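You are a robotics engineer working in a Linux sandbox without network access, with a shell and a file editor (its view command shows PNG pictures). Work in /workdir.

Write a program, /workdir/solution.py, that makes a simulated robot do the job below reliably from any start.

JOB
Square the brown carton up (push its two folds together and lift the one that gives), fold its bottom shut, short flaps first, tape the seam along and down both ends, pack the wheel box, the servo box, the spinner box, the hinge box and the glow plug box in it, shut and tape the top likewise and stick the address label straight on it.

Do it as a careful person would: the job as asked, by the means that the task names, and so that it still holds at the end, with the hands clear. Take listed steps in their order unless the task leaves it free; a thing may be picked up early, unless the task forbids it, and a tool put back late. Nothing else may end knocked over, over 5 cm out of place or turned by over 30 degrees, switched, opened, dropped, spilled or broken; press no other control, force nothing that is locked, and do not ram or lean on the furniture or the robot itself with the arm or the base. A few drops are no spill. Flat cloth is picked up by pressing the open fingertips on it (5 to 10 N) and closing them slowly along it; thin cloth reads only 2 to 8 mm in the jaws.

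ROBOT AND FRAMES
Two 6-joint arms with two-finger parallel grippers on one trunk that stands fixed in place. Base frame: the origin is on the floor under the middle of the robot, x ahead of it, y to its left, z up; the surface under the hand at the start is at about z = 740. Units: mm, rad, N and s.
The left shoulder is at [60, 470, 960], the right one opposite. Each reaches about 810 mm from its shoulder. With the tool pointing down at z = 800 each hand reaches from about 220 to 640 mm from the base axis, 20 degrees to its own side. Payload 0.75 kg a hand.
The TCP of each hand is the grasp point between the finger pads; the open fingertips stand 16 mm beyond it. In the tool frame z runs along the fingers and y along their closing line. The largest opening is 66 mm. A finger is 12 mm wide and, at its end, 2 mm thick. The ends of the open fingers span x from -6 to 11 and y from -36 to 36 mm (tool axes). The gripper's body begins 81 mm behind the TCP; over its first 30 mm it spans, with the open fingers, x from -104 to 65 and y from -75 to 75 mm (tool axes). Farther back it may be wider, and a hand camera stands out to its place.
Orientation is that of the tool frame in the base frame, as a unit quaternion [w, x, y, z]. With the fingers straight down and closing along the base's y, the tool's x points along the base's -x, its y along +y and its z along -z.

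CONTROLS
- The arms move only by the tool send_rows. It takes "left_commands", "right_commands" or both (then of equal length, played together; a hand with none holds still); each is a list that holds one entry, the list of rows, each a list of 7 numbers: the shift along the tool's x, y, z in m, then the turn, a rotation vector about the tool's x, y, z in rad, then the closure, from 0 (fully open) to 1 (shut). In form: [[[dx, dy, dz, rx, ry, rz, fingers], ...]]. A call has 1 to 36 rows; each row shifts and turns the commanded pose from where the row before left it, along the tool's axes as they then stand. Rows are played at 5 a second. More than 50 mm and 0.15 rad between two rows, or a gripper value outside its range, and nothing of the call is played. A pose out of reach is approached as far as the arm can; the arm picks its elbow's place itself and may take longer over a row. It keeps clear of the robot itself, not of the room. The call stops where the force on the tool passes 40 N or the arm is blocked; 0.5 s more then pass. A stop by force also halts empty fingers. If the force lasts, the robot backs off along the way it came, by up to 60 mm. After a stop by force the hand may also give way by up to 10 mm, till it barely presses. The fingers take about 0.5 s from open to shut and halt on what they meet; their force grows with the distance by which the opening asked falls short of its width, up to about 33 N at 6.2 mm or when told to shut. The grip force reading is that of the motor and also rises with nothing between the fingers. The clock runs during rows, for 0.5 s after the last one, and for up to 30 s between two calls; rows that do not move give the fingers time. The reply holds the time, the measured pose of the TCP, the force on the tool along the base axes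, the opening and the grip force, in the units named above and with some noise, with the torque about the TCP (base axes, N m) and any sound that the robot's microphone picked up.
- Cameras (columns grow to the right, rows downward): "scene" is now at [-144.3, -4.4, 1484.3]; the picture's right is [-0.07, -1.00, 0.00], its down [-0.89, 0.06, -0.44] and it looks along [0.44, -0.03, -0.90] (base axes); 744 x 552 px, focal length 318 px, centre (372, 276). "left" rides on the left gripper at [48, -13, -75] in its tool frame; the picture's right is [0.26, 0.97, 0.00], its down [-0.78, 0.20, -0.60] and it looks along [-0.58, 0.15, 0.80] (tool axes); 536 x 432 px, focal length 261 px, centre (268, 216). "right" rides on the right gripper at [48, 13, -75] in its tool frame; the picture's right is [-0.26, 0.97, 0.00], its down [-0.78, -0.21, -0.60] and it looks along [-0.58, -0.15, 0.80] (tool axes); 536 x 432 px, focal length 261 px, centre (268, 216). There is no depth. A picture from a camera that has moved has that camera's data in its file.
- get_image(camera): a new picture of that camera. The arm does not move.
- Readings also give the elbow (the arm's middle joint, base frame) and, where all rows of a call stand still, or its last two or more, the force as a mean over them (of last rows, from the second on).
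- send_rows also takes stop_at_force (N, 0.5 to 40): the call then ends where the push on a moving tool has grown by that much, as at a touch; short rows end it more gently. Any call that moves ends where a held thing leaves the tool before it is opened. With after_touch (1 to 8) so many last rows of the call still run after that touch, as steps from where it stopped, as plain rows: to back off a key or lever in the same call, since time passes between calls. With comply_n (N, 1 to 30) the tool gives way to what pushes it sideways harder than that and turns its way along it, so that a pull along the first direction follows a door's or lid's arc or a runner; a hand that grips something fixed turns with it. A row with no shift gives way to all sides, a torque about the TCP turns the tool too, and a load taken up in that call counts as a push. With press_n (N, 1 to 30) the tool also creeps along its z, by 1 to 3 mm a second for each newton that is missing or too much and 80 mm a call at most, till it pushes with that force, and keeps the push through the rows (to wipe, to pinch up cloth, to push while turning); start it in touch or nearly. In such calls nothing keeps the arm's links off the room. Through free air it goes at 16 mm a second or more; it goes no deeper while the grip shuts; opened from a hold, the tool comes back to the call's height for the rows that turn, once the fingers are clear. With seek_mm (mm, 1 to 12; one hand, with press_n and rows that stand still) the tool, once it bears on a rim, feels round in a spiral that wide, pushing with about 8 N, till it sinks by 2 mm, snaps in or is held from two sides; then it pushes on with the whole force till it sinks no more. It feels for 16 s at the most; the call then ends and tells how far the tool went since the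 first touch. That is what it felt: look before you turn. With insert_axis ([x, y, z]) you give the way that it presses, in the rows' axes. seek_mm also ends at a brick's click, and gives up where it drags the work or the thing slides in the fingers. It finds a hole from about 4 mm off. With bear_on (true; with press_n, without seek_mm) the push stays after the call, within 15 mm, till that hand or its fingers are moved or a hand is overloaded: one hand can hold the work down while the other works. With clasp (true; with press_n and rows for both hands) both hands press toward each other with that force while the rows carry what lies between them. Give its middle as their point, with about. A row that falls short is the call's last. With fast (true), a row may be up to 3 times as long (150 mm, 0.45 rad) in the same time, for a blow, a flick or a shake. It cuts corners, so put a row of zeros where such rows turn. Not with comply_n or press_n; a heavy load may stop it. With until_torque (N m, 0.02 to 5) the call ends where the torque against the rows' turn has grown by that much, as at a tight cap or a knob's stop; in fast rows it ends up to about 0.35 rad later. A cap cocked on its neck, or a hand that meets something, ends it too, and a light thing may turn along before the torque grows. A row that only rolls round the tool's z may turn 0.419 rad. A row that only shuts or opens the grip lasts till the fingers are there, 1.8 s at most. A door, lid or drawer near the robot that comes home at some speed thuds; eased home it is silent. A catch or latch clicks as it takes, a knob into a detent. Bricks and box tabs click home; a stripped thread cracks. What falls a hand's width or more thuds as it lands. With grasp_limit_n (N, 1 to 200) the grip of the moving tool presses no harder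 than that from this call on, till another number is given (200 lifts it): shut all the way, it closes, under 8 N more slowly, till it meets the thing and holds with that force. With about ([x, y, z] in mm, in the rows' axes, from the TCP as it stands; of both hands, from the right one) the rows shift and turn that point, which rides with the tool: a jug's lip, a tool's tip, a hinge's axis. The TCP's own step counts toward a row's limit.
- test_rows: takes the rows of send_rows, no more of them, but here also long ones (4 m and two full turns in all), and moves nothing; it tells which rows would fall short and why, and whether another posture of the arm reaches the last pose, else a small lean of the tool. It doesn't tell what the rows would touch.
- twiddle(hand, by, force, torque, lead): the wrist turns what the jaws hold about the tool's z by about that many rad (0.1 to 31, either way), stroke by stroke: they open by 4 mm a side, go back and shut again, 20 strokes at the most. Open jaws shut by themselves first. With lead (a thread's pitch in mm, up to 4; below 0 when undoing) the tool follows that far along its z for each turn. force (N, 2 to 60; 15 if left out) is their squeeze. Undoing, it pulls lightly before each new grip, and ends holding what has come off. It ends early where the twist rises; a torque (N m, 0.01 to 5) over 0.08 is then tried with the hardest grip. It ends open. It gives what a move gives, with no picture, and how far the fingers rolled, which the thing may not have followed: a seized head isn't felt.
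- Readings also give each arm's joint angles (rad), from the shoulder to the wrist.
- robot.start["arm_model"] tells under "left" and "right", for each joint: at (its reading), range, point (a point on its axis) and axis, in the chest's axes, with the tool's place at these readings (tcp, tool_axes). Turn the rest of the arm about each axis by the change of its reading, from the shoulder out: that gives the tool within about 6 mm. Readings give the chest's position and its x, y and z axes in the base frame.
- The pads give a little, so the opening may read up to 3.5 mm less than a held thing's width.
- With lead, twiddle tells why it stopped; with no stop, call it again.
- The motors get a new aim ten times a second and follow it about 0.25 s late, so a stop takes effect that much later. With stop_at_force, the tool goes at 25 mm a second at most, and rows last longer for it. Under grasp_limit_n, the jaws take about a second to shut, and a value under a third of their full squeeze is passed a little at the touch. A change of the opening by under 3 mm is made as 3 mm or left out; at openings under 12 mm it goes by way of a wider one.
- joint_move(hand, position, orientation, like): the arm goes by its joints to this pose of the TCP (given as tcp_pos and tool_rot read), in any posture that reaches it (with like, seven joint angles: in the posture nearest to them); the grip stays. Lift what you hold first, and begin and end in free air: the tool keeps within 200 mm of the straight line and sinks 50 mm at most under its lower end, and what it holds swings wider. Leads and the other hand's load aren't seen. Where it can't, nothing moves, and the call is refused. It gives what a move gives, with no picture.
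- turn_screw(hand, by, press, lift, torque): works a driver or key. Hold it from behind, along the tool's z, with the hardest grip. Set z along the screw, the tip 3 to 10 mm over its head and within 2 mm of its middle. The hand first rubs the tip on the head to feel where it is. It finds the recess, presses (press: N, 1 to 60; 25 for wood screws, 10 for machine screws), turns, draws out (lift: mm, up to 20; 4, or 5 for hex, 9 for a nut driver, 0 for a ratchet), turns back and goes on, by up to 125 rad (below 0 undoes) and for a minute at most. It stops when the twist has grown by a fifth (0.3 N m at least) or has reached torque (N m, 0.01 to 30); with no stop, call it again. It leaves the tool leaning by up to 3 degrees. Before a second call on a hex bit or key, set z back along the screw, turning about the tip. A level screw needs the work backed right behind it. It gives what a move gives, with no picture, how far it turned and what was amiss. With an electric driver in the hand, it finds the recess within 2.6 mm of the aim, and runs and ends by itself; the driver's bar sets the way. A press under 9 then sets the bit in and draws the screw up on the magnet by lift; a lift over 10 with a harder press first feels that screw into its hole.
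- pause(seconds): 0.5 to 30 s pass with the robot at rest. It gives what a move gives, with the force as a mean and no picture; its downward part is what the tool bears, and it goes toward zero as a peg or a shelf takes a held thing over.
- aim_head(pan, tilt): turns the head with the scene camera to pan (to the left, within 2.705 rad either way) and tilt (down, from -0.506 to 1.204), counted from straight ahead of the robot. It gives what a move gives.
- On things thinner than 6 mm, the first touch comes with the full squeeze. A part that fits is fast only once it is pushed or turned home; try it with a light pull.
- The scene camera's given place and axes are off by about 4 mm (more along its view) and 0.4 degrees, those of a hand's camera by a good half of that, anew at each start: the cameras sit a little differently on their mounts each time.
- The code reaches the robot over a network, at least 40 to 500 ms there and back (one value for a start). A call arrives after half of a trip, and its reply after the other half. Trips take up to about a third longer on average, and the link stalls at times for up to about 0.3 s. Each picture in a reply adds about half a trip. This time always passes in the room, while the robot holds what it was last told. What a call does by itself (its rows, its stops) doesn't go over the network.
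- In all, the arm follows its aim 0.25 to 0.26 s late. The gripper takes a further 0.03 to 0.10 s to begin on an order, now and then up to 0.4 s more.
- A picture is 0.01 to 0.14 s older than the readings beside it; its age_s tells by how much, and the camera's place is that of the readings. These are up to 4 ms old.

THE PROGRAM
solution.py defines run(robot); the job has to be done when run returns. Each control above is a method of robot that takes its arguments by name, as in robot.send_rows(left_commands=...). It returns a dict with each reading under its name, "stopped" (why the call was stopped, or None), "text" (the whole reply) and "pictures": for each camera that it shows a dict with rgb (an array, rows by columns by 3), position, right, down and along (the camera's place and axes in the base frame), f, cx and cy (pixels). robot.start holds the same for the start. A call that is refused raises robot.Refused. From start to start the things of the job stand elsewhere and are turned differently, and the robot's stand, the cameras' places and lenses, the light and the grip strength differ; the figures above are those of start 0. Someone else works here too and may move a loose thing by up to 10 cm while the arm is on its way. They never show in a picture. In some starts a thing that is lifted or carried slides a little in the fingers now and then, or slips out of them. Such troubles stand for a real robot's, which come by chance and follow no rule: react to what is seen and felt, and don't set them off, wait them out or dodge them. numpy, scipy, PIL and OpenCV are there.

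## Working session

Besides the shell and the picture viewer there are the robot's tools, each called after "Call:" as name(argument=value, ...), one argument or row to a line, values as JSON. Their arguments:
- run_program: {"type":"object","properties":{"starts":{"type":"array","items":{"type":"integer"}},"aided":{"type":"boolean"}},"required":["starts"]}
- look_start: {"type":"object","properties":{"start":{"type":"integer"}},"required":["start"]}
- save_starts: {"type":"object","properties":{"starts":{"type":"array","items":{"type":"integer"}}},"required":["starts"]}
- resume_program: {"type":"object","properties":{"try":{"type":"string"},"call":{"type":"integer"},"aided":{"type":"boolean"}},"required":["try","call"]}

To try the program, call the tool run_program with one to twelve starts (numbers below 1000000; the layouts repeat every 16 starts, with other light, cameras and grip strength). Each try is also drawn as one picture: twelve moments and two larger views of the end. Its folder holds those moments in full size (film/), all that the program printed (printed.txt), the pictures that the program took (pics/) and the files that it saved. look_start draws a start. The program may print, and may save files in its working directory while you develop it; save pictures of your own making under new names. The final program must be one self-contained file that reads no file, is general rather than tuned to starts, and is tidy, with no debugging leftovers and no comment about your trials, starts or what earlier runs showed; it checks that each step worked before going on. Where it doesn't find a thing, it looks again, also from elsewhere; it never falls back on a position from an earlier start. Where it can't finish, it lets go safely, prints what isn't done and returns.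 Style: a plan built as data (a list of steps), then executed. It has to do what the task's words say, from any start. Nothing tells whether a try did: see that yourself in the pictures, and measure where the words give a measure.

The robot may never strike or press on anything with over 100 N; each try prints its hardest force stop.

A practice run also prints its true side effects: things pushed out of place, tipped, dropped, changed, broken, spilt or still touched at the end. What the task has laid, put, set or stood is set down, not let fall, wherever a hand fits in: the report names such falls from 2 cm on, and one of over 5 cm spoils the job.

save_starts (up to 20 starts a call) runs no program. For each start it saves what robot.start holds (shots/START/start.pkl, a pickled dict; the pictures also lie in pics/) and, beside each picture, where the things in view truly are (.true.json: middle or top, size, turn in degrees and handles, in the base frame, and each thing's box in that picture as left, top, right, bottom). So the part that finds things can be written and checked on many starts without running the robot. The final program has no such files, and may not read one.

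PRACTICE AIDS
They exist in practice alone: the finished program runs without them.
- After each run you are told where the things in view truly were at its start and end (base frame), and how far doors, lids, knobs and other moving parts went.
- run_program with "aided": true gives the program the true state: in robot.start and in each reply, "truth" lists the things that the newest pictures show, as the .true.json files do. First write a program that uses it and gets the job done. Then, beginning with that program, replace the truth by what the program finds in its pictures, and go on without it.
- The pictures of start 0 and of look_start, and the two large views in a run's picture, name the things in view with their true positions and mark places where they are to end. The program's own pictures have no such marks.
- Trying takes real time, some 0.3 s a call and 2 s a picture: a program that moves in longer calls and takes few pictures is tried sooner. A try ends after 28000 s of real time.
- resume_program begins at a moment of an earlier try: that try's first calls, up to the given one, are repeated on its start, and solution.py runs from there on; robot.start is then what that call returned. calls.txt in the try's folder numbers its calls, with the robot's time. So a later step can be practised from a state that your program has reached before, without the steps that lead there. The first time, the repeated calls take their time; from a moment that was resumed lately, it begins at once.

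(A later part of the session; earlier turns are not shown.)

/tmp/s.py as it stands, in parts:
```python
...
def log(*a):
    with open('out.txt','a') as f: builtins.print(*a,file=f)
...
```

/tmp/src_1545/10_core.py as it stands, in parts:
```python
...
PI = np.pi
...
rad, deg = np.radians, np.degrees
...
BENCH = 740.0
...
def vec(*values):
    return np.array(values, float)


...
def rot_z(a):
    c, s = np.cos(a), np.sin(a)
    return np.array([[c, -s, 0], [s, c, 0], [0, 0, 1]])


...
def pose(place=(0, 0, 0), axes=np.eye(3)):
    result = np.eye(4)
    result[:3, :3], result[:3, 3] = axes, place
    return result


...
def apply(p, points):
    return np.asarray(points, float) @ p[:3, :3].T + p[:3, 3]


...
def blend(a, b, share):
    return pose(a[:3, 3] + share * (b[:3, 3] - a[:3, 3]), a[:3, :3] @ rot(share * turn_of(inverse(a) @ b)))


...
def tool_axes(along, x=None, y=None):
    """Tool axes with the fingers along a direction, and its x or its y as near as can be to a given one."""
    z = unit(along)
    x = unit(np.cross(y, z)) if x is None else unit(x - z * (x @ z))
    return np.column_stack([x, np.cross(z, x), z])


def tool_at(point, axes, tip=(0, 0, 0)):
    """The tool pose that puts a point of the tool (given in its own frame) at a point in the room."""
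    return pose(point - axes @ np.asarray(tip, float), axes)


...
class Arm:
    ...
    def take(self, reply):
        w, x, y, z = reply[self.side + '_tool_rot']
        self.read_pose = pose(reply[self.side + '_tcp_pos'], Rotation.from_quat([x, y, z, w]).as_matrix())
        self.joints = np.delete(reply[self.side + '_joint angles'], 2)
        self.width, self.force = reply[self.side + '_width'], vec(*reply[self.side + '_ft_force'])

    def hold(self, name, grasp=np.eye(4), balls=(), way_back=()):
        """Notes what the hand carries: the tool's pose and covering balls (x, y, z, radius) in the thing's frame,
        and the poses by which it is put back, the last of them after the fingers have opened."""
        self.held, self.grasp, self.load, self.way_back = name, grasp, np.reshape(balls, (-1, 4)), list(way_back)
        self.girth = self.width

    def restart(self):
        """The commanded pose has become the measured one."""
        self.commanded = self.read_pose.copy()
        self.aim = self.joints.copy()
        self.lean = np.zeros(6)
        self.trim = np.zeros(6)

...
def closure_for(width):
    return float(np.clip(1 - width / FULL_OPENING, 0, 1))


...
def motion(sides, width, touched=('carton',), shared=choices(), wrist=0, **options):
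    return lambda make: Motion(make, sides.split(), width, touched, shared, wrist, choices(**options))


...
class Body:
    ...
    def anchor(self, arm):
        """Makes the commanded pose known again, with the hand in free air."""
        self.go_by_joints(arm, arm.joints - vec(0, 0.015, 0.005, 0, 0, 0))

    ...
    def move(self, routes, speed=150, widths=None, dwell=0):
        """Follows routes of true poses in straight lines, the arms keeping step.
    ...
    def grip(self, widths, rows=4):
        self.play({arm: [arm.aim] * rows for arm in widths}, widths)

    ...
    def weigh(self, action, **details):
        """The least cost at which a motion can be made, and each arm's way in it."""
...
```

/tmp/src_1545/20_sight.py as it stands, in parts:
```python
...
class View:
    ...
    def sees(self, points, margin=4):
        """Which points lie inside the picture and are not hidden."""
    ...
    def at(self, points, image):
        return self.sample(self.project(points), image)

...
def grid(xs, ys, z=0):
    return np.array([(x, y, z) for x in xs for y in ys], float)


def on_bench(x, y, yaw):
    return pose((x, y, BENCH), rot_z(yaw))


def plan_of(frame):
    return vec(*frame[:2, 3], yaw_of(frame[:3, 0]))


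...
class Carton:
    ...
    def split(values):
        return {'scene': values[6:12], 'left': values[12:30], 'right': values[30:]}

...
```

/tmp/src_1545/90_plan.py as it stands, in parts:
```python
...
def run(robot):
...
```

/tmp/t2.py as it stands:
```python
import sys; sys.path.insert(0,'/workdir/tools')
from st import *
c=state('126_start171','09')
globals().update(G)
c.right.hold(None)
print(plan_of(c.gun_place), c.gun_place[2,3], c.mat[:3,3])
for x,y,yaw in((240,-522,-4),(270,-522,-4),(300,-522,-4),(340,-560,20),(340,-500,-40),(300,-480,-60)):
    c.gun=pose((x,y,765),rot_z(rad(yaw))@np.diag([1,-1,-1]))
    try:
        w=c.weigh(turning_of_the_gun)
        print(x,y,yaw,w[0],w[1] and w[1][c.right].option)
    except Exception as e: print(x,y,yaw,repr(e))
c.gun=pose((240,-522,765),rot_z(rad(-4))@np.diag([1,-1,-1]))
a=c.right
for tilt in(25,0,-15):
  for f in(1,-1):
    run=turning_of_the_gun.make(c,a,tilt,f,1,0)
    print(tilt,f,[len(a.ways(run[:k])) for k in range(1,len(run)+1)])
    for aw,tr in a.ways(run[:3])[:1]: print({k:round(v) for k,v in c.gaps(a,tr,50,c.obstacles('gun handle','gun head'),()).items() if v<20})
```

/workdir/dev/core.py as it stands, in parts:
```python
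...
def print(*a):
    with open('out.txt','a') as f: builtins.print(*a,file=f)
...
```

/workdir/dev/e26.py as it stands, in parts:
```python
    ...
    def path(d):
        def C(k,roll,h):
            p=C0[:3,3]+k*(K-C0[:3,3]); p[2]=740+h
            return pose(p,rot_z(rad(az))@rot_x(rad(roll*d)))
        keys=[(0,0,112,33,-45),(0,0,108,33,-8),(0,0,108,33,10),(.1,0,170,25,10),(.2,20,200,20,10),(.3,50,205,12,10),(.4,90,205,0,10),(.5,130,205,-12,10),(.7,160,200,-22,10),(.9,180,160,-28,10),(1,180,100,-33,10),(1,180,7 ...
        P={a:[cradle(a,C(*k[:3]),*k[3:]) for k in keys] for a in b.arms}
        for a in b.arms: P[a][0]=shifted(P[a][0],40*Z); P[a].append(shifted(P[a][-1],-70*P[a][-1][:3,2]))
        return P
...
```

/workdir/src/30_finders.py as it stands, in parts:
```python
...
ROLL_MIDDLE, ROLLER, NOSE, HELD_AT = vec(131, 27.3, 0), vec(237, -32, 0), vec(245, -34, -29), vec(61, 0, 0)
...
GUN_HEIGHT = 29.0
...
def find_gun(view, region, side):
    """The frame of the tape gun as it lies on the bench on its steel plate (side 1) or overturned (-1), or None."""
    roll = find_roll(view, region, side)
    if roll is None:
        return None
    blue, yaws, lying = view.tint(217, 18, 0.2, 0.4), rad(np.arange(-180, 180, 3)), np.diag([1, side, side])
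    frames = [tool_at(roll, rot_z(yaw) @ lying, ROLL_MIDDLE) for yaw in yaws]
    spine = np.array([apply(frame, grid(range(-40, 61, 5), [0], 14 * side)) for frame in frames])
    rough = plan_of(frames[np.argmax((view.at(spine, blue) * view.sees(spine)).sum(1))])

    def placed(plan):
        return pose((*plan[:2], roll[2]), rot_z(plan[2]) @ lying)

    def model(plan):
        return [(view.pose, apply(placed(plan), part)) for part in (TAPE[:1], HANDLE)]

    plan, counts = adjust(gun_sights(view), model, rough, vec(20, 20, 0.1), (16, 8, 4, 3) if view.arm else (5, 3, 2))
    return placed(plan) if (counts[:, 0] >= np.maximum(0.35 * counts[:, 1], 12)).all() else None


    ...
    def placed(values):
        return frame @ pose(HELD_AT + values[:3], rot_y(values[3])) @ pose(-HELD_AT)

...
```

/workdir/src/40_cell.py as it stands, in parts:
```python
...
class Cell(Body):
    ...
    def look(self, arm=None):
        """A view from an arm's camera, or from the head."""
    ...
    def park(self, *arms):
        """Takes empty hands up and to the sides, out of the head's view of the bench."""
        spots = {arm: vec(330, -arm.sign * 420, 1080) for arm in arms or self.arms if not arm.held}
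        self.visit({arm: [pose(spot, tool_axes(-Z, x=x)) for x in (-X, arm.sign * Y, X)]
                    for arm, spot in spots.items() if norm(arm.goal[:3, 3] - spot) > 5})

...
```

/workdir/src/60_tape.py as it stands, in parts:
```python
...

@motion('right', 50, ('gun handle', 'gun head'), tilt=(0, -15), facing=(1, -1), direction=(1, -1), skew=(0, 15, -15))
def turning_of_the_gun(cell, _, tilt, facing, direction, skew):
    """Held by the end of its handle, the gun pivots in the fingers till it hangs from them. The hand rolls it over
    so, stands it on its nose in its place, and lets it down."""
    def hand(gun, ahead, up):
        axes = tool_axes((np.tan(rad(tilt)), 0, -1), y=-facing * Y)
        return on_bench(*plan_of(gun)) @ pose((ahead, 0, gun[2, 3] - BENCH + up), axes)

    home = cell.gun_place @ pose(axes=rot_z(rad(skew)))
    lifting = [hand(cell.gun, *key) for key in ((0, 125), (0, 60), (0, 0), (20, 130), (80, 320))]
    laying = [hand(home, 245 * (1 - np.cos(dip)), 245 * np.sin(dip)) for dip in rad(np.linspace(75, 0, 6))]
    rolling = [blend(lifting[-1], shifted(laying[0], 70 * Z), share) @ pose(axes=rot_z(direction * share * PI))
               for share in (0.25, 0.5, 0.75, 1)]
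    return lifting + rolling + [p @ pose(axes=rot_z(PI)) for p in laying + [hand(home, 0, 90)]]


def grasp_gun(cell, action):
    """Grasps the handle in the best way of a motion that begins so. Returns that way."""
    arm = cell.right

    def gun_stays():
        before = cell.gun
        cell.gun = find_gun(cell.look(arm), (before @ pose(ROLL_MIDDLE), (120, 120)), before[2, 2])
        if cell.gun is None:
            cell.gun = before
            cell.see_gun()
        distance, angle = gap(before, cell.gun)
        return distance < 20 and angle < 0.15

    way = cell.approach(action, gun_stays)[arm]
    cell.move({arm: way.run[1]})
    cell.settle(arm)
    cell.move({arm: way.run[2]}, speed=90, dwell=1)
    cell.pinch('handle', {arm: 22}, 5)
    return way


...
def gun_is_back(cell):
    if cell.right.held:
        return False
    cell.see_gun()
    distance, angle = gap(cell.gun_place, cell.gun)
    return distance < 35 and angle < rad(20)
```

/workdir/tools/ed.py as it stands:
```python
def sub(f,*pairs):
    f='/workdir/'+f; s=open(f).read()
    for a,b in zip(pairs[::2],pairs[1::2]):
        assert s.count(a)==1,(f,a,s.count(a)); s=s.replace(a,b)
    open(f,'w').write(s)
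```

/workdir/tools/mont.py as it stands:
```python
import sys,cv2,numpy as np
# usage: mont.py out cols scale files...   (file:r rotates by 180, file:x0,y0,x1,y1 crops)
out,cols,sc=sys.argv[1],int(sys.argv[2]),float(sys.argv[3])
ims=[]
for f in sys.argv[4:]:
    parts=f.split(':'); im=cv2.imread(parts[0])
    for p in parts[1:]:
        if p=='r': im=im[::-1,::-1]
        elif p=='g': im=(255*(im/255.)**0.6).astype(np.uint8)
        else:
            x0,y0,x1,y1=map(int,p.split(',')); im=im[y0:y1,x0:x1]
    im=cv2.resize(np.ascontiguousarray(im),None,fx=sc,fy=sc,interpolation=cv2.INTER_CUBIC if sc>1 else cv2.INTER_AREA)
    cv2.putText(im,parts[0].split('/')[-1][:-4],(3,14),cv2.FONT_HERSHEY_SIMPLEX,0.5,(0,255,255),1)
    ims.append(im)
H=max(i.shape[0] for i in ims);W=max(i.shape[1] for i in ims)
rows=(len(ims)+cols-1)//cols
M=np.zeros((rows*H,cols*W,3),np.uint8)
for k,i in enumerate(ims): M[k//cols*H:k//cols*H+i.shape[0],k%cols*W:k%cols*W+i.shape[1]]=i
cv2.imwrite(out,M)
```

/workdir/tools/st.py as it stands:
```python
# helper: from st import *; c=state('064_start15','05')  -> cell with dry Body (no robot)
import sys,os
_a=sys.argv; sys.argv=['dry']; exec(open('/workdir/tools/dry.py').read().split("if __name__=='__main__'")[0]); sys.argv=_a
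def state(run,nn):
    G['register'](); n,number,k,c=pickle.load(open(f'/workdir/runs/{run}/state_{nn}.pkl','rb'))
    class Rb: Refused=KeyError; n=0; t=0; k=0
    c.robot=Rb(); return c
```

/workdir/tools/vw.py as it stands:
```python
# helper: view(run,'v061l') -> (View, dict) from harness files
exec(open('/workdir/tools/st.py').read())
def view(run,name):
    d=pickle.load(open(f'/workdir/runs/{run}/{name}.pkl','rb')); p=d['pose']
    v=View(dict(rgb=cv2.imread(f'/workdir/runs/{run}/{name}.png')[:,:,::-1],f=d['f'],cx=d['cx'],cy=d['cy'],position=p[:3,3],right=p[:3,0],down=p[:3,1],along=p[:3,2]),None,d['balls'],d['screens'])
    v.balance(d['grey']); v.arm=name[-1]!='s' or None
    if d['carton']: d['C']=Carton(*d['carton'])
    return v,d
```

```bash
cd /workdir; cut -c1-190 runs/127_start171/out.txt | head -70; ls runs/127_start171 runs/127_start171/film
```

```text
    look v044s 168 
back False [ 240.6 -521.5   -0.1] [  0.   0.  -1. 765.]
== 9 put the tape gun back after the bottom (call 168, 354s, cpu 1)
    look v045s 169 
   way turning_of_the_gun r {'tilt': 0, 'facing': -1, 'direction': 1, 'skew': 15} cost 15.2 slack 0.31 q5 0.30 q3 0.90 {'own stand': -6}
    m 170  357s r[ 240 -521  890] e[3.7 0.1 1.3] 0.8 F[ 6 -1  0] w50.0 g0
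    look v046r 171 
    m 172  358s r[ 238 -522  825] e[ 2.  -0.8  2.4] 0.6 F[2 0 4] w50.0 g0
    m 173  359s r[ 238 -522  825] e[-0.3  0.6 -1.1] 0.2 F[1 1 1] w50.0 g0
    m 174  360s r[ 238 -522  825] e[ 0.  -0.6 -0.6] 0.4 F[ 0  1 -6] w50.0 g0
    m 175  362s r[ 238 -522  765] e[ 0.8 -0.9 -0.4] 0.3 F[ 2 -1  4] w50.0 g0
    m 176  364s r[ 238 -522  765] e[ 0.2 -0.9 -1.3] 0.2 F[0 1 2] w21.8 g33
    m 178  378s r[ 362 -547  769] e[ 1.6 -1.  -0.7] 0.3 F[ 3 -1  9] w21.8 g32
    m 179  380s r[ 362 -547  769] e[ 1.6 -0.7 -0.7] 0.5 F[1 0 1] w39.8 g0
    m 180  382s r[ 362 -547  859] e[-0.5  0.1 -1.7] 0.3 F[ 0  0 -6] w39.8 g0
    m 181  387s r[ 330 -420 1080] e[ 0.   0.2 -3.9] 0.5 F[ 1 -1 -5] w39.8 g0
    look v047s 182 
    look v048s 183 
    m 184  390s r[ 404 -514  956] e[-0.3  1.7 -2.5] 0.4 F[-8  0 -1] w65.8 g0
    look v049r 185 
    m 186  392s r[ 424 -589  956] e[ 0.8 -0.5 -3.8] 0.6 F[-8  2 -1] w65.8 g0
    look v050r 187 
    m 188  395s r[ 444 -447  956] e[ 3.1 -0.4 -4. ] 0.4 F[-2 -1  0] w65.8 g0
    look v051r 189 
  TROUBLE the tape gun is not to be seen
    look v052s 190 
    m 191  398s r[ 330 -420 1080] e[ 3.5  0.2 -3.6] 0.1 F[6 0 3] w65.8 g0
    look v053s 192 
    m 193  400s r[ 404 -514  956] e[-0.6  0.9 -3.6] 0.6 F[-7  1 -1] w65.8 g0
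    look v054r 194 
    m 195  403s r[ 424 -589  956] e[-0.2 -1.2 -4.6] 0.6 F[-8  2  0] w65.8 g0
    look v055r 196 
    m 197  406s r[ 444 -447  956] e[ 1.7 -0.6 -4.4] 0.6 F[-6  0  0] w65.8 g0
    look v056r 198 
  TROUBLE the tape gun is not to be seen
    look v057s 199 
    m 200  409s r[ 330 -420 1080] e[ 3.2  0.5 -1.6] 0.1 F[6 1 2] w65.8 g0
    look v058s 201 
    m 202  411s r[ 404 -514  956] e[-1.1  0.9 -2.4] 0.4 F[-7  0 -1] w65.8 g0
    look v059r 203 
    m 204  414s r[ 424 -589  956] e[ 0.8 -1.2 -4.9] 0.5 F[-7  2  0] w65.8 g0
    look v060r 205 
    m 206  417s r[ 444 -447  956] e[ 2.5 -0.6 -5.2] 0.6 F[-2  0  0] w65.8 g0
    look v061r 207 
  TROUBLE the tape gun is not to be seen
    look v062s 208 
    m 209  420s r[ 330 -420 1080] e[ 3.   0.4 -3.5] 0.2 F[6 0 3] w65.8 g0
    look v063s 210 
    m 211  422s r[ 404 -514  956] e[ 0.6 -0.9 -4.9] 0.3 F[-8  2 -1] w65.8 g0
    look v064r 212 
    m 213  424s r[ 424 -589  956] e[ 0.8  0.7 -5.1] 0.7 F[-7  2 -1] w65.8 g0
    look v065r 214 
    m 215  428s r[ 444 -447  956] e[ 1.8 -1.3 -4.7] 0.4 F[-7  0 -2] w65.8 g0
    look v066r 216 
  TROUBLE the tape gun is not to be seen
    look v067s 217 
    m 218  431s r[ 330 -420 1080] e[ 3.8 -2.3 -2.1] 0.2 F[6 1 2] w65.8 g0
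    look v068s 219 
    m 220  433s r[ 404 -514  956] e[ 0.9  0.4 -3.3] 0.2 F[-7  1 -1] w65.8 g0
    look v069r 221 
    m 222  435s r[ 424 -589  956] e[ 0.3  0.3 -5.2] 0.8 F[-6  2  0] w65.8 g0
    look v070r 223 
    m 224  439s r[ 444 -447  956] e[ 2.  -1.6 -5.4] 0.5 F[-3 -1  1] w65.8 g0
    look v071r 225 
  TROUBLE the tape gun is not to be seen
    look v072s 226 
    m 227  442s r[ 330 -420 1080] e[ 2.   0.8 -1.8] 0.2 F[7 1 3] w65.8 g0
    look v073s 228 
    m 229  444s r[ 404 -514  956] e[-0.5  0.2 -4.4] 0.4 F[-7  1 -1] w65.8 g0
    look v074r 230 
runs/127_start171:
calls.txt
film
film.png
out.txt
pics
printed.txt
solution.py
state_10.pkl
v044s.pkl
v044s.png
v045s.pkl
v045s.png
v046r.pkl
v046r.png
v047s.pkl
v047s.png
v048s.pkl
v048s.png
v049r.pkl
v049r.png
v050r.pkl
v050r.png
v051r.pkl
v051r.png
v052s.pkl
v052s.png
v053s.pkl
v053s.png
v054r.pkl
v054r.png
v055r.pkl
v055r.png
v056r.pkl
v056r.png
v057s.pkl
v057s.png
v058s.pkl
v058s.png
v059r.pkl
v059r.png
v060r.pkl
v060r.png
v061r.pkl
v061r.png
v062s.pkl
v062s.png
v063s.pkl
v063s.png
v064r.pkl
v064r.png
v065r.pkl
v065r.png
v066r.pkl
v066r.png
v067s.pkl
v067s.png
v068s.pkl
v068s.png
v069r.pkl
v069r.png
v070r.pkl
v070r.png
v071r.pkl
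v071r.png
v072s.pkl
v072s.png
v073s.pkl
v073s.png
v074r.pkl
v074r.png
v075r.pkl
v075r.png
v076r.pkl
v076r.png
v077s.pkl
v077s.png
v078s.pkl
v078s.png
v079r.pkl
v079r.png
v080r.pkl
v080r.png
v081r.pkl
v081r.png
v082s.pkl
v082s.png

runs/127_start171/film:
00_0s.png
01_41s.png
02_68s.png
03_109s.png
04_173s.png
05_236s.png
06_330s.png
07_355s.png
08_407s.png
09_439s.png
10_450s.png
11_463s.png
```

View /workdir/runs/127_start171/film.png

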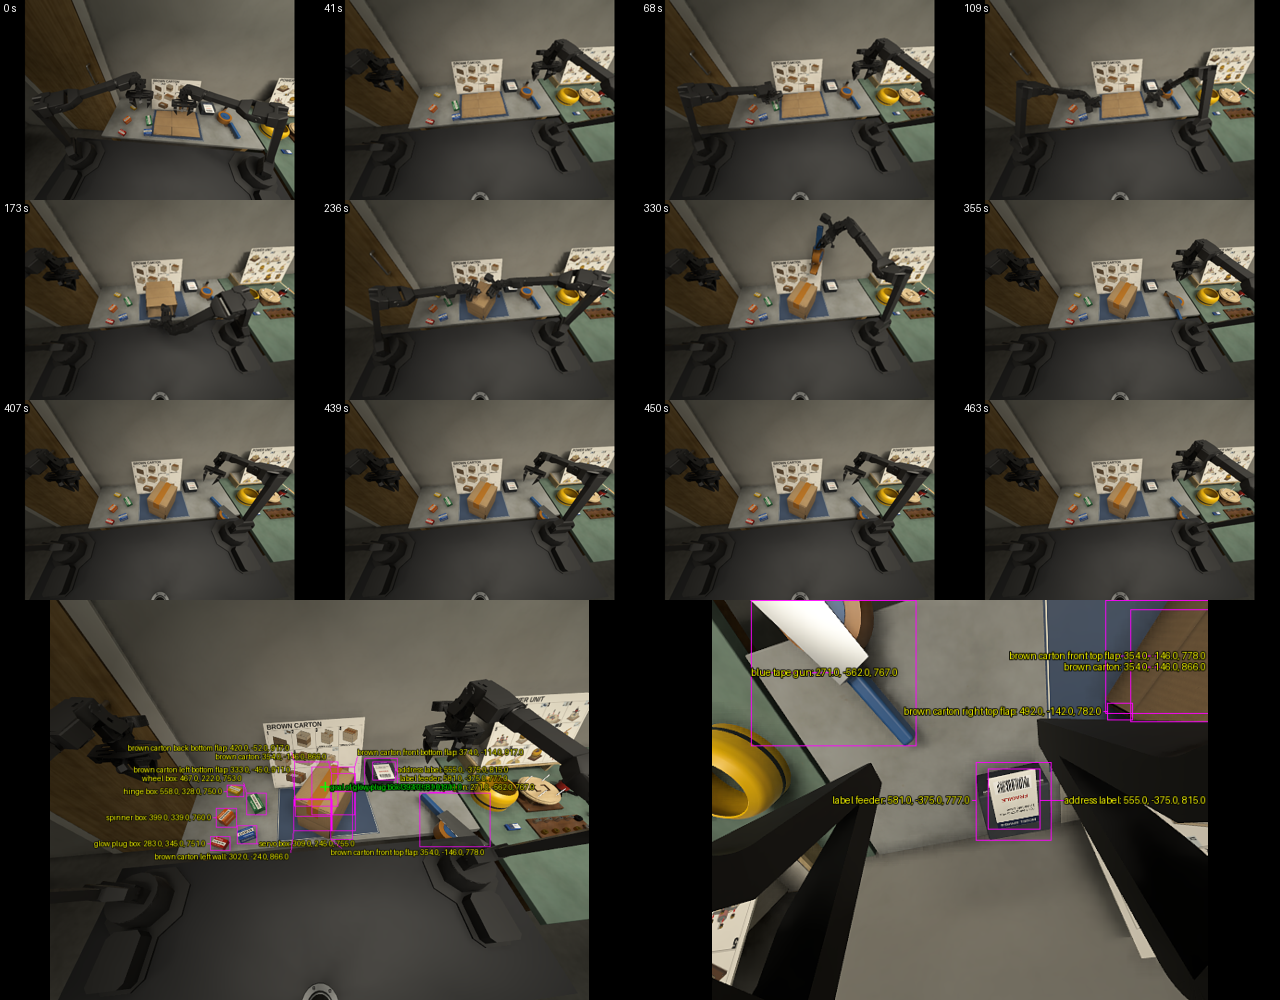

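```bash
cd /workdir; python3 - <<'E'
import re
s=open('src/60_tape.py').read()
a=s.index("def turning_of_the_gun"); b=s.index("def grasp_gun")
s=s[:a]+'''def turning_of_the_gun(cell, _, tilt, facing, direction, skew):
    """Held by the end of its handle, the gun pivots in the fingers till it hangs steeply from them. The hand turns
    it about, tips it past the vertical, stands it on its nose in its place, and lets it down."""
    def hand(gun, ahead, up, tipped=0):
        axes = tool_axes((np.tan(rad(tilt + tipped)), 0, -1), y=-facing * Y)
        return on_bench(*plan_of(gun)) @ pose((ahead, 0, gun[2, 3] - BENCH + up), axes)

    home = cell.gun_place @ pose(axes=rot_z(rad(skew)))
    lifting = [hand(cell.gun, *key) for key in ((0, 125), (0, 60), (0, 0), (20, 130), (80, 320))]
    turning = [blend(lifting[-1], hand(home, 130, 320), share) @ pose(axes=rot_z(direction * share * PI))
               for share in (0.25, 0.5, 0.75, 1)]
    laying = [(140, 320, 55)] + [(245 * (1 - np.cos(rad(dip))), 245 * np.sin(rad(dip)), 0.8 * dip)
                                 for dip in np.linspace(68, 0, 6)] + [(0, 90)]
    return lifting + turning + [hand(home, *key) @ pose(axes=rot_z(PI)) for key in laying]


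'''+s[b:]
open('src/60_tape.py','w').write(s)
E
python3 /tmp/t2.py | head -7; cat > dev/x31.py <<'E'
def turn_gun_over(cell):
    arm, way = cell.right, grasp_gun(cell, turning_of_the_gun)
    cell.move({arm: way.run[3:5]}, speed=100); cell.look()
    cell.move({arm: way.run[5:10]}, speed=100); cell.look()
    cell.move({arm: way.run[10:13]}, speed=100); cell.look()
    cell.move({arm: way.run[13:-1]}, speed=100, dwell=1)
    cell.grip({arm: 40})
    cell.move({arm: way.run[-1]})
    cell.gun = cell.gun_place
    cell.park(arm)
def experiment(cell,number):
    S=cell.robot.start; cell.robot.n=165
    for a in cell.arms:
        a.take(S); a.restart(); a.hold(None); a.closure=closure_for(20)
    for a in cell.arms: cell.anchor(a)
    cell.park()
    log('back',gun_is_back(cell),plan_of(cell.gun),cell.gun[2])
    turn_gun_over(cell)
    log('back',gun_is_back(cell),plan_of(cell.gun),cell.gun[2])
E
python3 tools/build.py last=11 exp=dev/x31.py runs/126_start171/state_09.pkl
```

```text
[ 362.1 -546.9    0.1] 769.0 [415.1 -87.3 740. ]
240 -522 -4 12.458435698933553 {'tilt': -15, 'facing': -1, 'direction': 1, 'skew': 15}
270 -522 -4 8.335707945897031 {'tilt': 0, 'facing': -1, 'direction': 1, 'skew': 15}
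300 -522 -4 8.135154616517005 {'tilt': 0, 'facing': -1, 'direction': 1, 'skew': 15}
340 -560 20 7.9134734785814045 {'tilt': 0, 'facing': -1, 'direction': 1, 'skew': 15}
340 -500 -40 7.203552724128741 {'tilt': 0, 'facing': 1, 'direction': 1, 'skew': 15}
300 -480 -60 7.324617489589655 {'tilt': 0, 'facing': 1, 'direction': 1, 'skew': 15}
126_start171 call 154
```

Call:
resume_program(
  try="126_start171",
  call=165,
)

```text
start 171: the program ran to its end; ended at 389 s after 20 calls; force stops 0; side effects: none; picture: runs/128_start171/film.png
truly, at the start (base frame, mm): brown carton middle [420.0, -10.0, 742.0], turned -90.0 degrees; wheel box middle [415.0, 152.0, 753.0], turned 17.0 degrees; brown carton inside top [375.0, -10.0, 818.0], turned -90.0 degrees; servo box middle [301.0, 141.0, 755.0], turned 99.0 degrees; spinner box middle [399.0, 339.0, 760.0], turned -35.0 degrees; hinge box middle [558.0, 328.0, 750.0], turned 60.0 degrees; glow plug box middle [283.0, 345.0, 751.0], turned -114.0 degrees; address label middle [555.0, -375.0, 815.0], turned -90.0 degrees; brown carton back bottom flap middle [331.0, -160.0, 751.0], turned to 0.0 degrees (shut 90.0, open 0.0); brown carton back wall middle [420.0, -160.0, 751.0], turned to 178.0 degrees (shut 90.0, open 0.0); brown carton front bottom flap middle [331.0, -10.0, 742.0], turned to 0.0 degrees (shut 90.0, open 0.0); brown carton left bottom flap middle [335.0, 25.0, 748.0], turned to 0.0 degrees (shut 90.0, open 0.0); brown carton left wall middle [420.0, 25.0, 748.0], turned to 2.0 degrees (shut 90.0, open 0.0); brown carton back top flap middle [509.0, -160.0, 751.0], turned to 0.0 degrees (shut 90.0, open 0.0); brown carton front top flap middle [509.0, -10.0, 742.0], turned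 to 0.0 degrees (shut 90.0, open 0.0); brown carton left top flap middle [505.0, 25.0, 748.0], turned to 0.0 degrees (shut 90.0, open 0.0)
truly, at the end (base frame, mm): brown carton middle [354.0, -146.0, 866.0], turned -32.0 degrees; wheel box middle [467.0, 222.0, 753.0], turned 27.0 degrees; brown carton inside top [394.0, -81.0, 911.0], turned -32.0 degrees; servo box middle [309.0, 245.0, 755.0], turned 109.0 degrees; spinner box middle [399.0, 339.0, 760.0], turned -35.0 degrees; hinge box middle [558.0, 328.0, 750.0], turned 60.0 degrees; glow plug box middle [283.0, 345.0, 751.0], turned -114.0 degrees; address label middle [555.0, -375.0, 815.0], turned -90.0 degrees; brown carton front bottom flap middle [374.0, -114.0, 917.0], turned to 90.3 degrees (shut 90.0, open 0.0); blue tape gun middle [447.0, -499.0, 769.0], turned 20.0 degrees; brown carton right wall middle [492.0, -142.0, 866.0], turned to 87.6 degrees (shut 90.0, open 0.0); label feeder middle [581.0, -375.0, 777.0], turned -90.0 degrees; brown carton front top flap middle [354.0, -146.0, 778.0], turned to 0.7 degrees (shut 90.0, open 0.0); brown carton left bottom flap middle [333.0, -45.0, 911.0], turned to 92.7 degrees (shut 90.0, open 0.0); brown carton back bottom flap middle [420.0, -52.0, 917.0], turned to 90.4 degrees (shut 90.0, open 0.0); brown carton right top flap middle [492.0, -142.0, 782.0], turned to -0.0 degrees (shut 90.0, open 0.0)
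truly, parts that move: brown carton back bottom flap turns from 90 (shut) to 0 (open) degrees: 0 at the start, 0 to 90.4 on the way, 90.4 at the end; brown carton back wall turns from 90 (shut) to 0 (open) degrees: 178 at the start, 178 to 178 on the way, 178 at the end; brown carton front bottom flap turns from 90 (shut) to 0 (open) degrees: 0 at the start, 0 to 90.3 on the way, 90.3 at the end; brown carton left bottom flap turns from 90 (shut) to 0 (open) degrees: 0 at the start, 0 to 92.7 on the way, 92.7 at the end; brown carton left wall turns from 90 (shut) to 0 (open) degrees: 2 at the start, 2 to 87.6 on the way, 87.6 at the end; brown carton back top flap turns from 90 (shut) to 0 (open) degrees: 0 at the start, 0 to 0 on the way, 0 at the end; brown carton front top flap turns from 90 (shut) to 0 (open) degrees: 0 at the start, 0 to 0.7 on the way, 0.7 at the end; brown carton left top flap turns from 90 (shut) to 0 (open) degrees: 0 at the start, 0 to 0 on the way, 0 at the end
```

```bash
cd /workdir; cut -c1-190 runs/128_start171/out.txt | head -40; cd runs/128_start171; python3 ../../tools/mont.py /tmp/m.png 4 1.3 v046s.png:400,40,700,380 v047s.png:400,40,700,380 v048s.png:400,40,700,380 v049s.png:400,40,700,380
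```

```text
    look v044s 168 
back False [ 240.3 -521.3   -0.1] [  0.   0.  -1. 765.]
   way turning_of_the_gun r {'tilt': -15, 'facing': -1, 'direction': 1, 'skew': 15} cost 12.0 slack 0.13 q5 0.63 q3 0.86 {}
    m 169  356s r[ 240 -521  890] e[ 3.8 -0.1  0.6] 0.5 F[1 0 3] w50.0 g0
    look v045r 170 
    m 171  358s r[ 236 -522  825] e[ 2.3 -0.5  2.1] 0.5 F[2 0 3] w50.0 g0
    m 172  359s r[ 236 -522  825] e[ 0.4 -0.  -0.8] 0.1 F[2 0 4] w50.0 g0
    m 173  361s r[ 236 -522  765] e[ 1.1 -0.3 -1.2] 0.3 F[ 3 -1  4] w50.0 g0
    m 174  362s r[ 236 -522  765] e[ 1.1 -0.2 -1.8] 0.2 F[ 3 -1  2] w21.8 g33
    m 175  366s r[ 316 -524 1085] e[ 0.3  1.6 -5.8] 0.6 F[-7  0 -8] w21.8 g33
    look v046s 176 
    m 177  374s r[ 494 -501 1089] e[  1.2  -1.  -11.2] 1.8 F[ 9 -2 -1] w21.8 g33
    look v047s 178 
    m 179  377s r[ 418 -527  929] e[ -1.2 -10.5   6.3] 1.8 F[ -9 -10  14] w22.0 g33
    look v048s 180 
    m 181  380s r[ 362 -547  769] e[ 1.9 -1.5  3.7] 0.7 F[-12   2  20] w21.5 g33
    m 182  382s r[ 362 -547  769] e[ 1.8 -1.4  3.9] 0.6 F[ 1  0 -1] w39.8 g0
    m 183  384s r[ 362 -547  859] e[-0.6  1.1 -4. ] 0.1 F[-1 -1 -5] w39.8 g0
    m 184  388s r[ 330 -420 1080] e[-0.4  0.1 -2. ] 0.3 F[ 1  0 -4] w39.8 g0
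    look v049s 185 
back True [ 365.3 -551.4    0.3] [  0.   0.   1. 769.]
```

View /tmp/m.png

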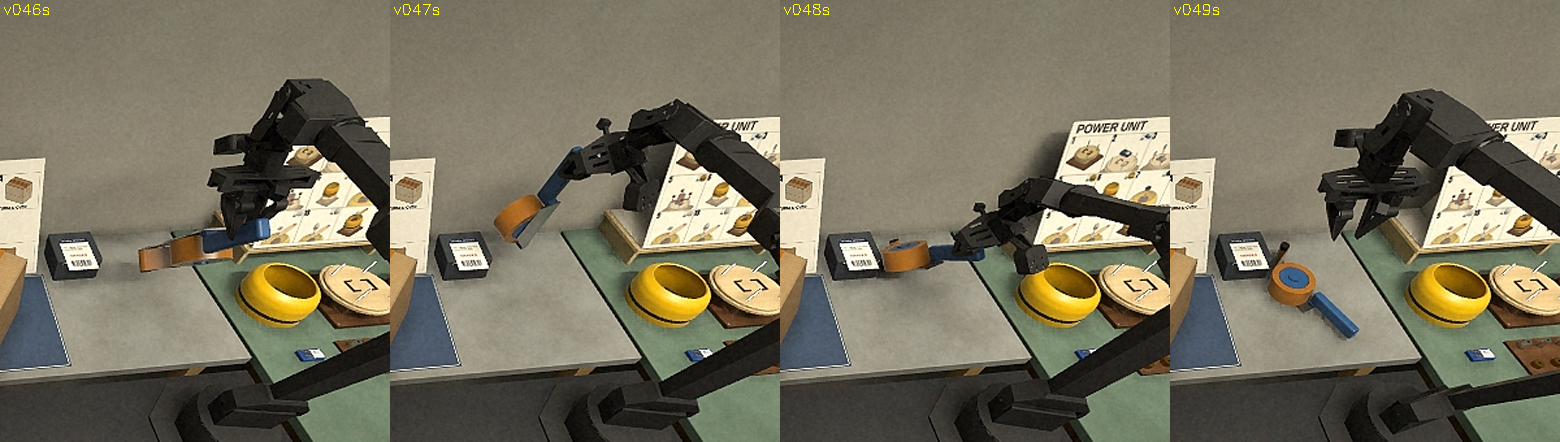

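```bash
cd /workdir; cat > /tmp/t3.py <<'E'
exec(open('/workdir/tools/vw.py').read())
import glob,time,os,sys,random
fs=sorted(glob.glob('/workdir/runs/126_start*/v*s.pkl')+glob.glob('/workdir/runs/119_start*/v*s.pkl')+glob.glob('/workdir/runs/127_start*/v04[78]s.pkl'))
random.seed(1); random.shuffle(fs); fs=fs[int(sys.argv[1])::2][:170]
cnt={}; T=time.time()
for f in fs:
    run,n=f.split('/')[-2],os.path.basename(f)[:-4]
    v,d=view(run,n)
    if d['mat'] is None or d['grey'] is None: continue
    res={}
    for side in (1,-1):
      for y in (-440,-600,-250,-60):
        g=find_gun(v,(d['mat']@pose((60,y,0)),(230,170)),side)
        if g is not None: res[side]=g; break
    k=tuple(res); cnt[k]=cnt.get(k,0)+1
    if -1 in res and run!='126_start171': print(run,n,d['step'],[(s,plan_of(g)[:2].round(),deg(plan_of(g)[2]).round()) for s,g in res.items()])
print(cnt,time.time()-T)
E
(OMP_NUM_THREADS=1 python3 /tmp/t3.py 0 > /tmp/o0.txt 2>&1 &  OMP_NUM_THREADS=1 python3 /tmp/t3.py 1 > /tmp/o1.txt 2>&1; wait); cat /tmp/o0.txt /tmp/o1.txt | cut -c1-200 | tail -30
```

```text
119_start162 v036s take the tape gun for the bottom [(1, array([ 373., -541.]), np.float64(5.0)), (-1, array([ 374., -533.]), np.float64(25.0))]
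119_start161 v091s stick it on [(1, array([ 379., -582.]), np.float64(9.0)), (-1, array([ 379., -576.]), np.float64(29.0))]
119_start162 v090s take the label [(1, array([ 375., -543.]), np.float64(4.0)), (-1, array([ 376., -536.]), np.float64(24.0))]
126_start168 v090s take the label [(1, array([ 411., -534.]), np.float64(6.0)), (-1, array([ 412., -529.]), np.float64(26.0))]
126_start168 v091s stick it on [(1, array([ 411., -534.]), np.float64(6.0)), (-1, array([ 412., -529.]), np.float64(26.0))]
126_start177 v068s pack the glow plug box [(1, array([ 384., -585.]), np.float64(9.0)), (-1, array([ 384., -581.]), np.float64(30.0))]
119_start161 v019s find the things [(1, array([ 378., -579.]), np.float64(10.0)), (-1, array([ 378., -573.]), np.float64(30.0))]
126_start168 v085s put the tape gun back after the top [(1, array([ 410., -534.]), np.float64(6.0)), (-1, array([ 412., -528.]), np.float64(26.0))]
119_start155 v030s stand it bottom up [(1, array([ 362., -534.]), np.float64(0.0)), (-1, array([ 379., -574.]), np.float64(42.0))]
126_start168 v074s fold the short top flaps [(1, array([ 415., -528.]), np.float64(6.0)), (-1, array([ 416., -521.]), np.float64(25.0))]
126_start177 v019s find the things [(1, array([ 381., -580.]), np.float64(10.0)), (-1, array([ 381., -574.]), np.float64(31.0))]
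126_start168 v087s take the label [(1, array([ 410., -534.]), np.float64(6.0)), (-1, array([ 412., -528.]), np.float64(26.0))]
119_start175 v033s fold the long bottom flaps [(-1, array([ 411., -436.]), np.float64(22.0))]
126_start177 v072s fold the short top flaps [(1, array([ 383., -585.]), np.float64(8.0)), (-1, array([ 384., -581.]), np.float64(29.0))]
119_start161 v055s pack the servo box [(1, array([ 378., -580.]), np.float64(8.0)), (-1, array([ 378., -574.]), np.float64(29.0))]
126_start168 v092s stick it on [(1, array([ 410., -534.]), np.float64(6.0)), (-1, array([ 411., -529.]), np.float64(26.0))]
{(1,): 93, (): 56, (1, -1): 15, (-1,): 5} 60.83249640464783
119_start161 v018s find the things [(1, array([ 378., -579.]), np.float64(10.0)), (-1, array([ 378., -573.]), np.float64(31.0))]
119_start165 v027s square the carton up [(-1, array([ 348., -633.]), np.float64(26.0))]
119_start162 v028s stand it bottom up [(1, array([ 372., -535.]), np.float64(2.0)), (-1, array([ 387., -568.]), np.float64(40.0))]
126_start177 v043s turn the carton over [(1, array([ 383., -585.]), np.float64(8.0)), (-1, array([ 383., -580.]), np.float64(29.0))]
119_start157 v026s stand it bottom up [(1, array([ 360., -536.]), np.float64(1.0)), (-1, array([ 374., -571.]), np.float64(40.0))]
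126_start173 v070s fold the long top flaps [(-1, array([ 358., -536.]), np.float64(23.0))]
{(1,): 99, (): 56, (1, -1): 4, (-1,): 9} 62.48991012573242
```

```bash
cd /workdir; grep -n "def tint" -A10 src/20_sight.py; grep -n "saturation" src/20_sight.py | head -5; python3 - <<'E'
exec(open('/workdir/tools/ed.py').read())
sub('src/30_finders.py',
"""    return placed(plan) if (counts[:, 0] >= np.maximum(0.35 * counts[:, 1], 12)).all() else None
""",
"""    plate = apply(placed(plan), grid(range(100, 161, 10), range(-10, 16, 5), -GUN_HEIGHT))
    if side < 0 and np.mean(view.sees(plate) & (view.at(plate, view.saturation) < 0.2)) < 0.75:
        return None
    return placed(plan) if (counts[:, 0] >= np.maximum(0.35 * counts[:, 1], 12)).all() else None
""")
E
sed -i "s/ and run!='126_start171'//" /tmp/t3.py
(OMP_NUM_THREADS=1 python3 /tmp/t3.py 0 > /tmp/o0.txt 2>&1 &  OMP_NUM_THREADS=1 python3 /tmp/t3.py 1 > /tmp/o1.txt 2>&1; wait); cat /tmp/o0.txt /tmp/o1.txt | cut -c1-200 | tail -30; cat > /tmp/t4.py <<'E'
exec(open('/workdir/tools/vw.py').read())
for run,names in (('126_start171','v045s v046s v047r v048r v049r'),('127_start171','v044s v046r v047s v048s v049r v050r v051r'),('128_start171','v045r')):
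  for n in names.split():
    v,d=view(run,n); r=None
    for y in (-440,-600,-250,-60):
        g=find_gun(v,(d['mat']@pose((60,y,0)),(230,170)),-1)
        if g is not None: r=(y,plan_of(g)[:2].round(),deg(plan_of(g)[2]).round(1)); break
    print(run,n,r)
E
python3 /tmp/t4.py
```

```text
91:    def tint(self, hue, spread, low, high):
92-        """0 to 1 for each pixel: how far its saturation goes from low to high, if it is near a hue (degrees)."""
93-        off = np.abs(wrap(self.hue - hue, 360))
94-        return np.float32(ramp(self.saturation, low, high) * ramp(off, 1.3 * spread, 0.7 * spread))
95-
96-
97-def ramp(values, low, high):
98-    return np.clip((values - low) / (high - low), 0, 1)
99-
100-
101-def peaks(scores, offsets):
87:        self.hue, self.saturation = deg(np.arctan2(b, a)), np.hypot(a, b) / (self.light + 0.08)
92:        """0 to 1 for each pixel: how far its saturation goes from low to high, if it is near a hue (degrees)."""
94:        return np.float32(ramp(self.saturation, low, high) * ramp(off, 1.3 * spread, 0.7 * spread))
260:    return view.tint(35, 22, 0.08, 0.3) * np.float32(ramp(view.saturation, 0.92, 0.72))
126_start171 v092s pack the servo box [(-1, array([ 241., -521.]), np.float64(-4.0))]
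126_start171 v065s put the tape gun back after the bottom [(-1, array([ 241., -522.]), np.float64(-4.0))]
126_start171 v070s put the tape gun back after the bottom [(-1, array([ 241., -521.]), np.float64(-4.0))]
126_start171 v088s pack the wheel box [(-1, array([ 241., -521.]), np.float64(-4.0))]
{(1,): 108, (): 57, (-1,): 4} 66.25859761238098
126_start171 v071s put the tape gun back after the bottom [(-1, array([ 240., -522.]), np.float64(-4.0))]
126_start171 v104s pack the glow plug box [(-1, array([ 241., -521.]), np.float64(-4.0))]
126_start171 v128s take the tape gun for the top [(-1, array([ 241., -521.]), np.float64(-4.0))]
126_start171 v122s take the tape gun for the top [(-1, array([ 241., -521.]), np.float64(-4.0))]
126_start171 v056s put the tape gun back after the bottom [(-1, array([ 240., -521.]), np.float64(-4.0))]
{(1,): 103, (): 60, (-1,): 5} 65.46761655807495
126_start171 v045s (-440, array([ 240., -522.]), np.float64(-3.7))
126_start171 v046s (-440, array([ 241., -521.]), np.float64(-3.9))
126_start171 v047r None
126_start171 v048r None
126_start171 v049r None
127_start171 v044s (-440, array([ 241., -521.]), np.float64(-3.8))
127_start171 v046r (-440, array([ 238., -522.]), np.float64(-1.5))
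127_start171 v047s None
127_start171 v048s None
127_start171 v049r None
127_start171 v050r None
127_start171 v051r None
128_start171 v045r (-440, array([ 236., -522.]), np.float64(-1.5))
```

```bash
cd /workdir; python3 - <<'E'
s=open('src/60_tape.py').read()
a=s.index("@motion('right', 50, ('gun handle', 'gun head'), tilt=(0, -15)"); b=s.index("def grasp_gun")
s=s[:a]+'''@motion('right', 50, ('gun handle', 'gun head'), tilt=(0, -15), facing=(1, -1), direction=(1, -1), skew=(0, 12, -12))
def righting_of_the_gun(cell, _, tilt, facing, direction, skew):
    """Held by the end of its handle, the gun pivots in the fingers till it hangs steeply from them. The hand turns
    it plate first, tips it past the vertical, stands it on its nose in its place, and lets it down."""
    def hand(gun, ahead, up, tipped=0):
        axes = tool_axes((np.tan(rad(tilt + tipped)), 0, -1), y=-facing * Y)
        return on_bench(*plan_of(gun)) @ pose((ahead, 0, gun[2, 3] - BENCH + up), axes)

    home, turn = cell.gun_place @ pose(axes=rot_z(rad(skew))), direction * PI * (cell.gun[2, 2] < 0)
    lifting = [hand(cell.gun, *key) for key in ((0, 125), (0, 60), (0, 0), (20, 130), (80, 320))]
    turning = [blend(lifting[-1], hand(home, 130, 320), share) @ pose(axes=rot_z(share * turn))
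               for share in (0.25, 0.5, 0.75, 1)]
    laying = [(140, 320, 55)] + [(245 * (1 - np.cos(rad(dip))), 245 * np.sin(rad(dip)), 0.8 * dip)
                                 for dip in np.linspace(68, 0, 6)] + [(0, 90)]
    return lifting + turning + [hand(home, *key) @ pose(axes=rot_z(turn)) for key in laying]


'''+s[b:]
s=s.replace('turning_of_the_gun','righting_of_the_gun')
open('src/60_tape.py','w').write(s)
E
cat > /tmp/t2.py <<'E'
import sys,time; sys.path.insert(0,'/workdir/tools')
from st import *
c=state('126_start171','09')
globals().update(G)
c.right.hold(None)
for x,y in((400,-540),(480,-520),(380,-420)):   # roll middle
  for side,act in((1,work_with_the_gun),(1,righting_of_the_gun),(-1,righting_of_the_gun)):
    row=[];t=time.time()
    for yaw in range(-180,180,30):
        c.gun=tool_at(vec(x,y,767),rot_z(rad(yaw))@np.diag([1,side,side]),ROLL_MIDDLE)
        row.append(c.weigh(act)[0])
    print(x,y,side,act.make.__name__[:8],' '.join('%4.0f'%r for r in row),'%.1f'%((time.time()-t)/12))
E
python3 /tmp/t2.py
```

```text
400 -540 1 work_wit   23  inf  inf  inf  inf  inf  inf   13  inf  inf   18   19 0.2
400 -540 1 righting    6   16   12    8    8    8    7    7    8   12    7    6 0.2
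400 -540 -1 righting    6    5    9    8    7    7    8    9    9   13    9    7 0.2
480 -520 1 work_wit  inf  inf  inf  inf  inf  inf   16   12   22  inf  inf  inf 0.2
480 -520 1 righting  inf  inf  inf  inf    8    7    7    7    7    7    6    8 0.2
480 -520 -1 righting   14   20  inf  inf   11    7    8    8    8    8    8   12 0.2
380 -420 1 work_wit  inf   24  inf  inf  inf  inf  inf   21   12   10   10  inf 0.2
380 -420 1 righting  inf  inf    8    8    8    9   12    7    7    7    6  inf 0.2
380 -420 -1 righting  inf  inf  inf    8    7    7   12   10    9    8    8    7 0.2
```

```bash
cd /workdir; sed -n 562,640p src/10_core.py; cat src/90_plan.py
```

```text
        return list(ways)

    def pinch(self, name, widths, tolerance):
        """Shuts hands on a thing, of which each is to find a known width between its fingers."""
        self.grip(dict.fromkeys(widths, 0))
        if any(abs(arm.width - width) > tolerance for arm, width in widths.items()):
            raise Mishap(f'the fingers have missed the {name}')

    def make_sure_of(self, arm):
        """Checks, in free air, that a hand still has what it took."""
        name = arm.held
        if arm.width < arm.girth - 6:
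            arm.hold(None)
            raise Trouble(f'the {name} has slipped out of the fingers')

    def put_back(self, arm):
        """Sets down what a hand holds where it was taken from."""
        route, ways = arm.way_back, arm.ways(arm.way_back)
        if not ways:
            raise Trouble(f'no way is found to put the {arm.held} back')
        cost, track = min(ways, key=lambda way: way[0])
        self.trail, arm.trim = [], np.zeros(6)
        self.swing({arm: Way(None, route, track, cost)})
        self.move({arm: route[1:-1]}, speed=np.linspace(160, 90, len(route) - 2), dwell=1)
        self.grip({arm: arm.girth + 18})
        arm.hold(None)
        self.move({arm: route[-1]})

    def detour(self, arm, end, others):
        """A short, smooth curve of joint vectors to the end that keeps clear of everything known."""
        boxes = [*self.obstacles().values(), block((-500, -1500, 0), (1300, 1500, BENCH + 55))]
        far_centres, far_radii = self.other(arm).balls(np.array(others))
        far = cKDTree(far_centres.reshape(-1, 3))

        def clearance(q):
            centres, radii = arm.balls(q)
            spans, which = far.query(centres, distance_upper_bound=150)
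            gaps = [spans - np.take(far_radii, which, mode='wrap')] + [box_distance(*box, centres) for box in boxes]
            return np.stack([(each - radii).min(-1) for each in gaps], -1)

        s = np.linspace(0, 1, 33)[:, None]
        straight = arm.aim + s * (end - arm.aim)
        bumps = np.hstack([3 * s * (1 - s) ** 2, 3 * s ** 2 * (1 - s)])
        first, last = clearance(straight[[0, -1]])
        rise = min(150, 0.5 * norm(arm.balls(end)[0] - arm.balls(arm.aim)[0], axis=1).mean())
        wanted = np.minimum(MARGIN, np.minimum(first + rise * s, last + rise * (1 - s)))

        def judge(bends):
            curves = straight + bumps @ bends
            short = np.maximum(0, wanted - clearance(curves)).max(-1)
            beyond = np.maximum(0, np.maximum(JOINT_LOW + 0.02 - curves, curves - JOINT_HIGH + 0.02))
            length = norm(np.diff(curves, axis=1) * (2, 2, 1.5, 1, 1, 1), axis=2).sum(1)
            return length + 0.04 * short.sum(1) + 0.1 * short.max(1) + 50 * beyond.sum((1, 2)), short.max(1)

        dice = np.random.default_rng(0)
        best = np.zeros((2, 6))
        for spread in (0.3, 0.7, 1.2):
            if judge(best[None])[1][0] < 6:
                return straight + bumps @ best
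            middle, scatter = np.tile(vec(0, -0.3, -0.1, 0, 0, 0), (2, 1)), np.full((2, 6), spread)
            for _ in range(8):
                bends = np.concatenate([[best], middle + scatter * dice.normal(size=(31, 2, 6))])
                elite = bends[np.argsort(judge(bends)[0])[:6]]
                best, middle, scatter = elite[0], elite.mean(0), 0.5 * scatter + 0.5 * elite.std(0)
        if judge(best[None])[1][0] > MARGIN - 6:
            raise Trouble(f'the {arm.side} arm finds no free way to {arm.true(end)[:3, 3].round()}')
        return straight + bumps @ best

    def pass_straight_wrist(self, arm, track, first, last, widths):
        """Rows cannot lead a wrist through its straight position, so the robot's joint move does that stretch of a
        track or, if it refuses, the whole. Returns the rest of the track."""
        self.play({arm: track[:first + 1]}, widths)
        try:
            self.go_by_joints(arm, track[last])
            return track[last:]
        except Refusal:
            self.play({arm: track[first::-1]})
            self.go_by_joints(arm, track[-1])
            return track[-1:]
# ---------------------------------------------------------------- the plan

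Step = namedtuple('Step', 'name act check details needed', defaults=[(), True])
TRIES = 4


def closing(end, deepest, hold):
    return [Step(f'fold the short {end} flaps', fold_short_flaps, short_flaps_are_in, (deepest, hold)),
            Step(f'fold the long {end} flaps', fold_long_flaps, long_flaps_are_in),
            Step(f'take the tape gun for the {end}', take_gun, holds_gun),
            Step(f'tape the {end}', tape_seam, is_taped),
            Step(f'put the tape gun back after the {end}', return_gun, gun_is_back, needed=False),
            Step(f"make sure of the {end} tape's hidden end", mend_tape, hidden_end_is_taped)]


PLAN = [Step('survey the bench', survey, lambda cell: cell.head_errors.any()),
        Step('find the things', find_things, lambda cell: cell.doubtful is not None),
        Step('make room for the carton', make_room, has_room),
        Step('square the carton up', square_up, is_squared),
        Step('stand it bottom up', stand_up, is_stood_up),
        *closing('bottom', 172, 6),
        Step('turn the carton over', turn_over, is_upright),
        Step('spread its long flaps', spread_long_flaps, long_flaps_are_out),
        *(Step(f'pack the {name}', pack, is_packed, (name,)) for name in SLOTS),
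        Step('bring the carton back for taping', bring_to_taping, is_at_taping),
        *closing('top', 155, 20),
        Step('take the label', take_label, holds_label),
        Step('stick it on', stick_label, label_is_on),
        Step('take the hands clear', Cell.park, Cell.hands_are_clear)]


def carry_out(cell, step):
    """Does a step and checks it, a few times if need be. Returns what was amiss in the end, or None."""
    for cell.attempt in range(TRIES):
        amiss = 'it has not worked'
        try:
            try:
                step.act(cell, *step.details)
            except Trouble as trouble:
                amiss = str(trouble)
                if isinstance(trouble, Mishap):
                    cell.retrace()
                elif isinstance(trouble, Slip):
                    cell.withdraw()
            if step.check(cell, *step.details):
                return None
        except Trouble as trouble:
            amiss = str(trouble)
    return amiss


def let_go(cell):
    """Puts back what the hands hold and takes them clear, as far as that can be done."""
    for arm in cell.arms:
        try:
            if arm.held:
                cell.put_back(arm)
            cell.park(arm)
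        except Trouble as trouble:
            print(f'The {arm.side} hand could not be taken clear: {trouble}.')


def run(robot):
    cell = Cell(robot)
    for number, step in enumerate(PLAN):
        amiss = carry_out(cell, step)
        if amiss:
            let_go(cell)
            print(f'Could not {step.name}: {amiss}.')
        if amiss and (step.needed or any(arm.held for arm in cell.arms)):
            print('Not done:', '; '.join(step.name for step in PLAN[number:]))
            return
```

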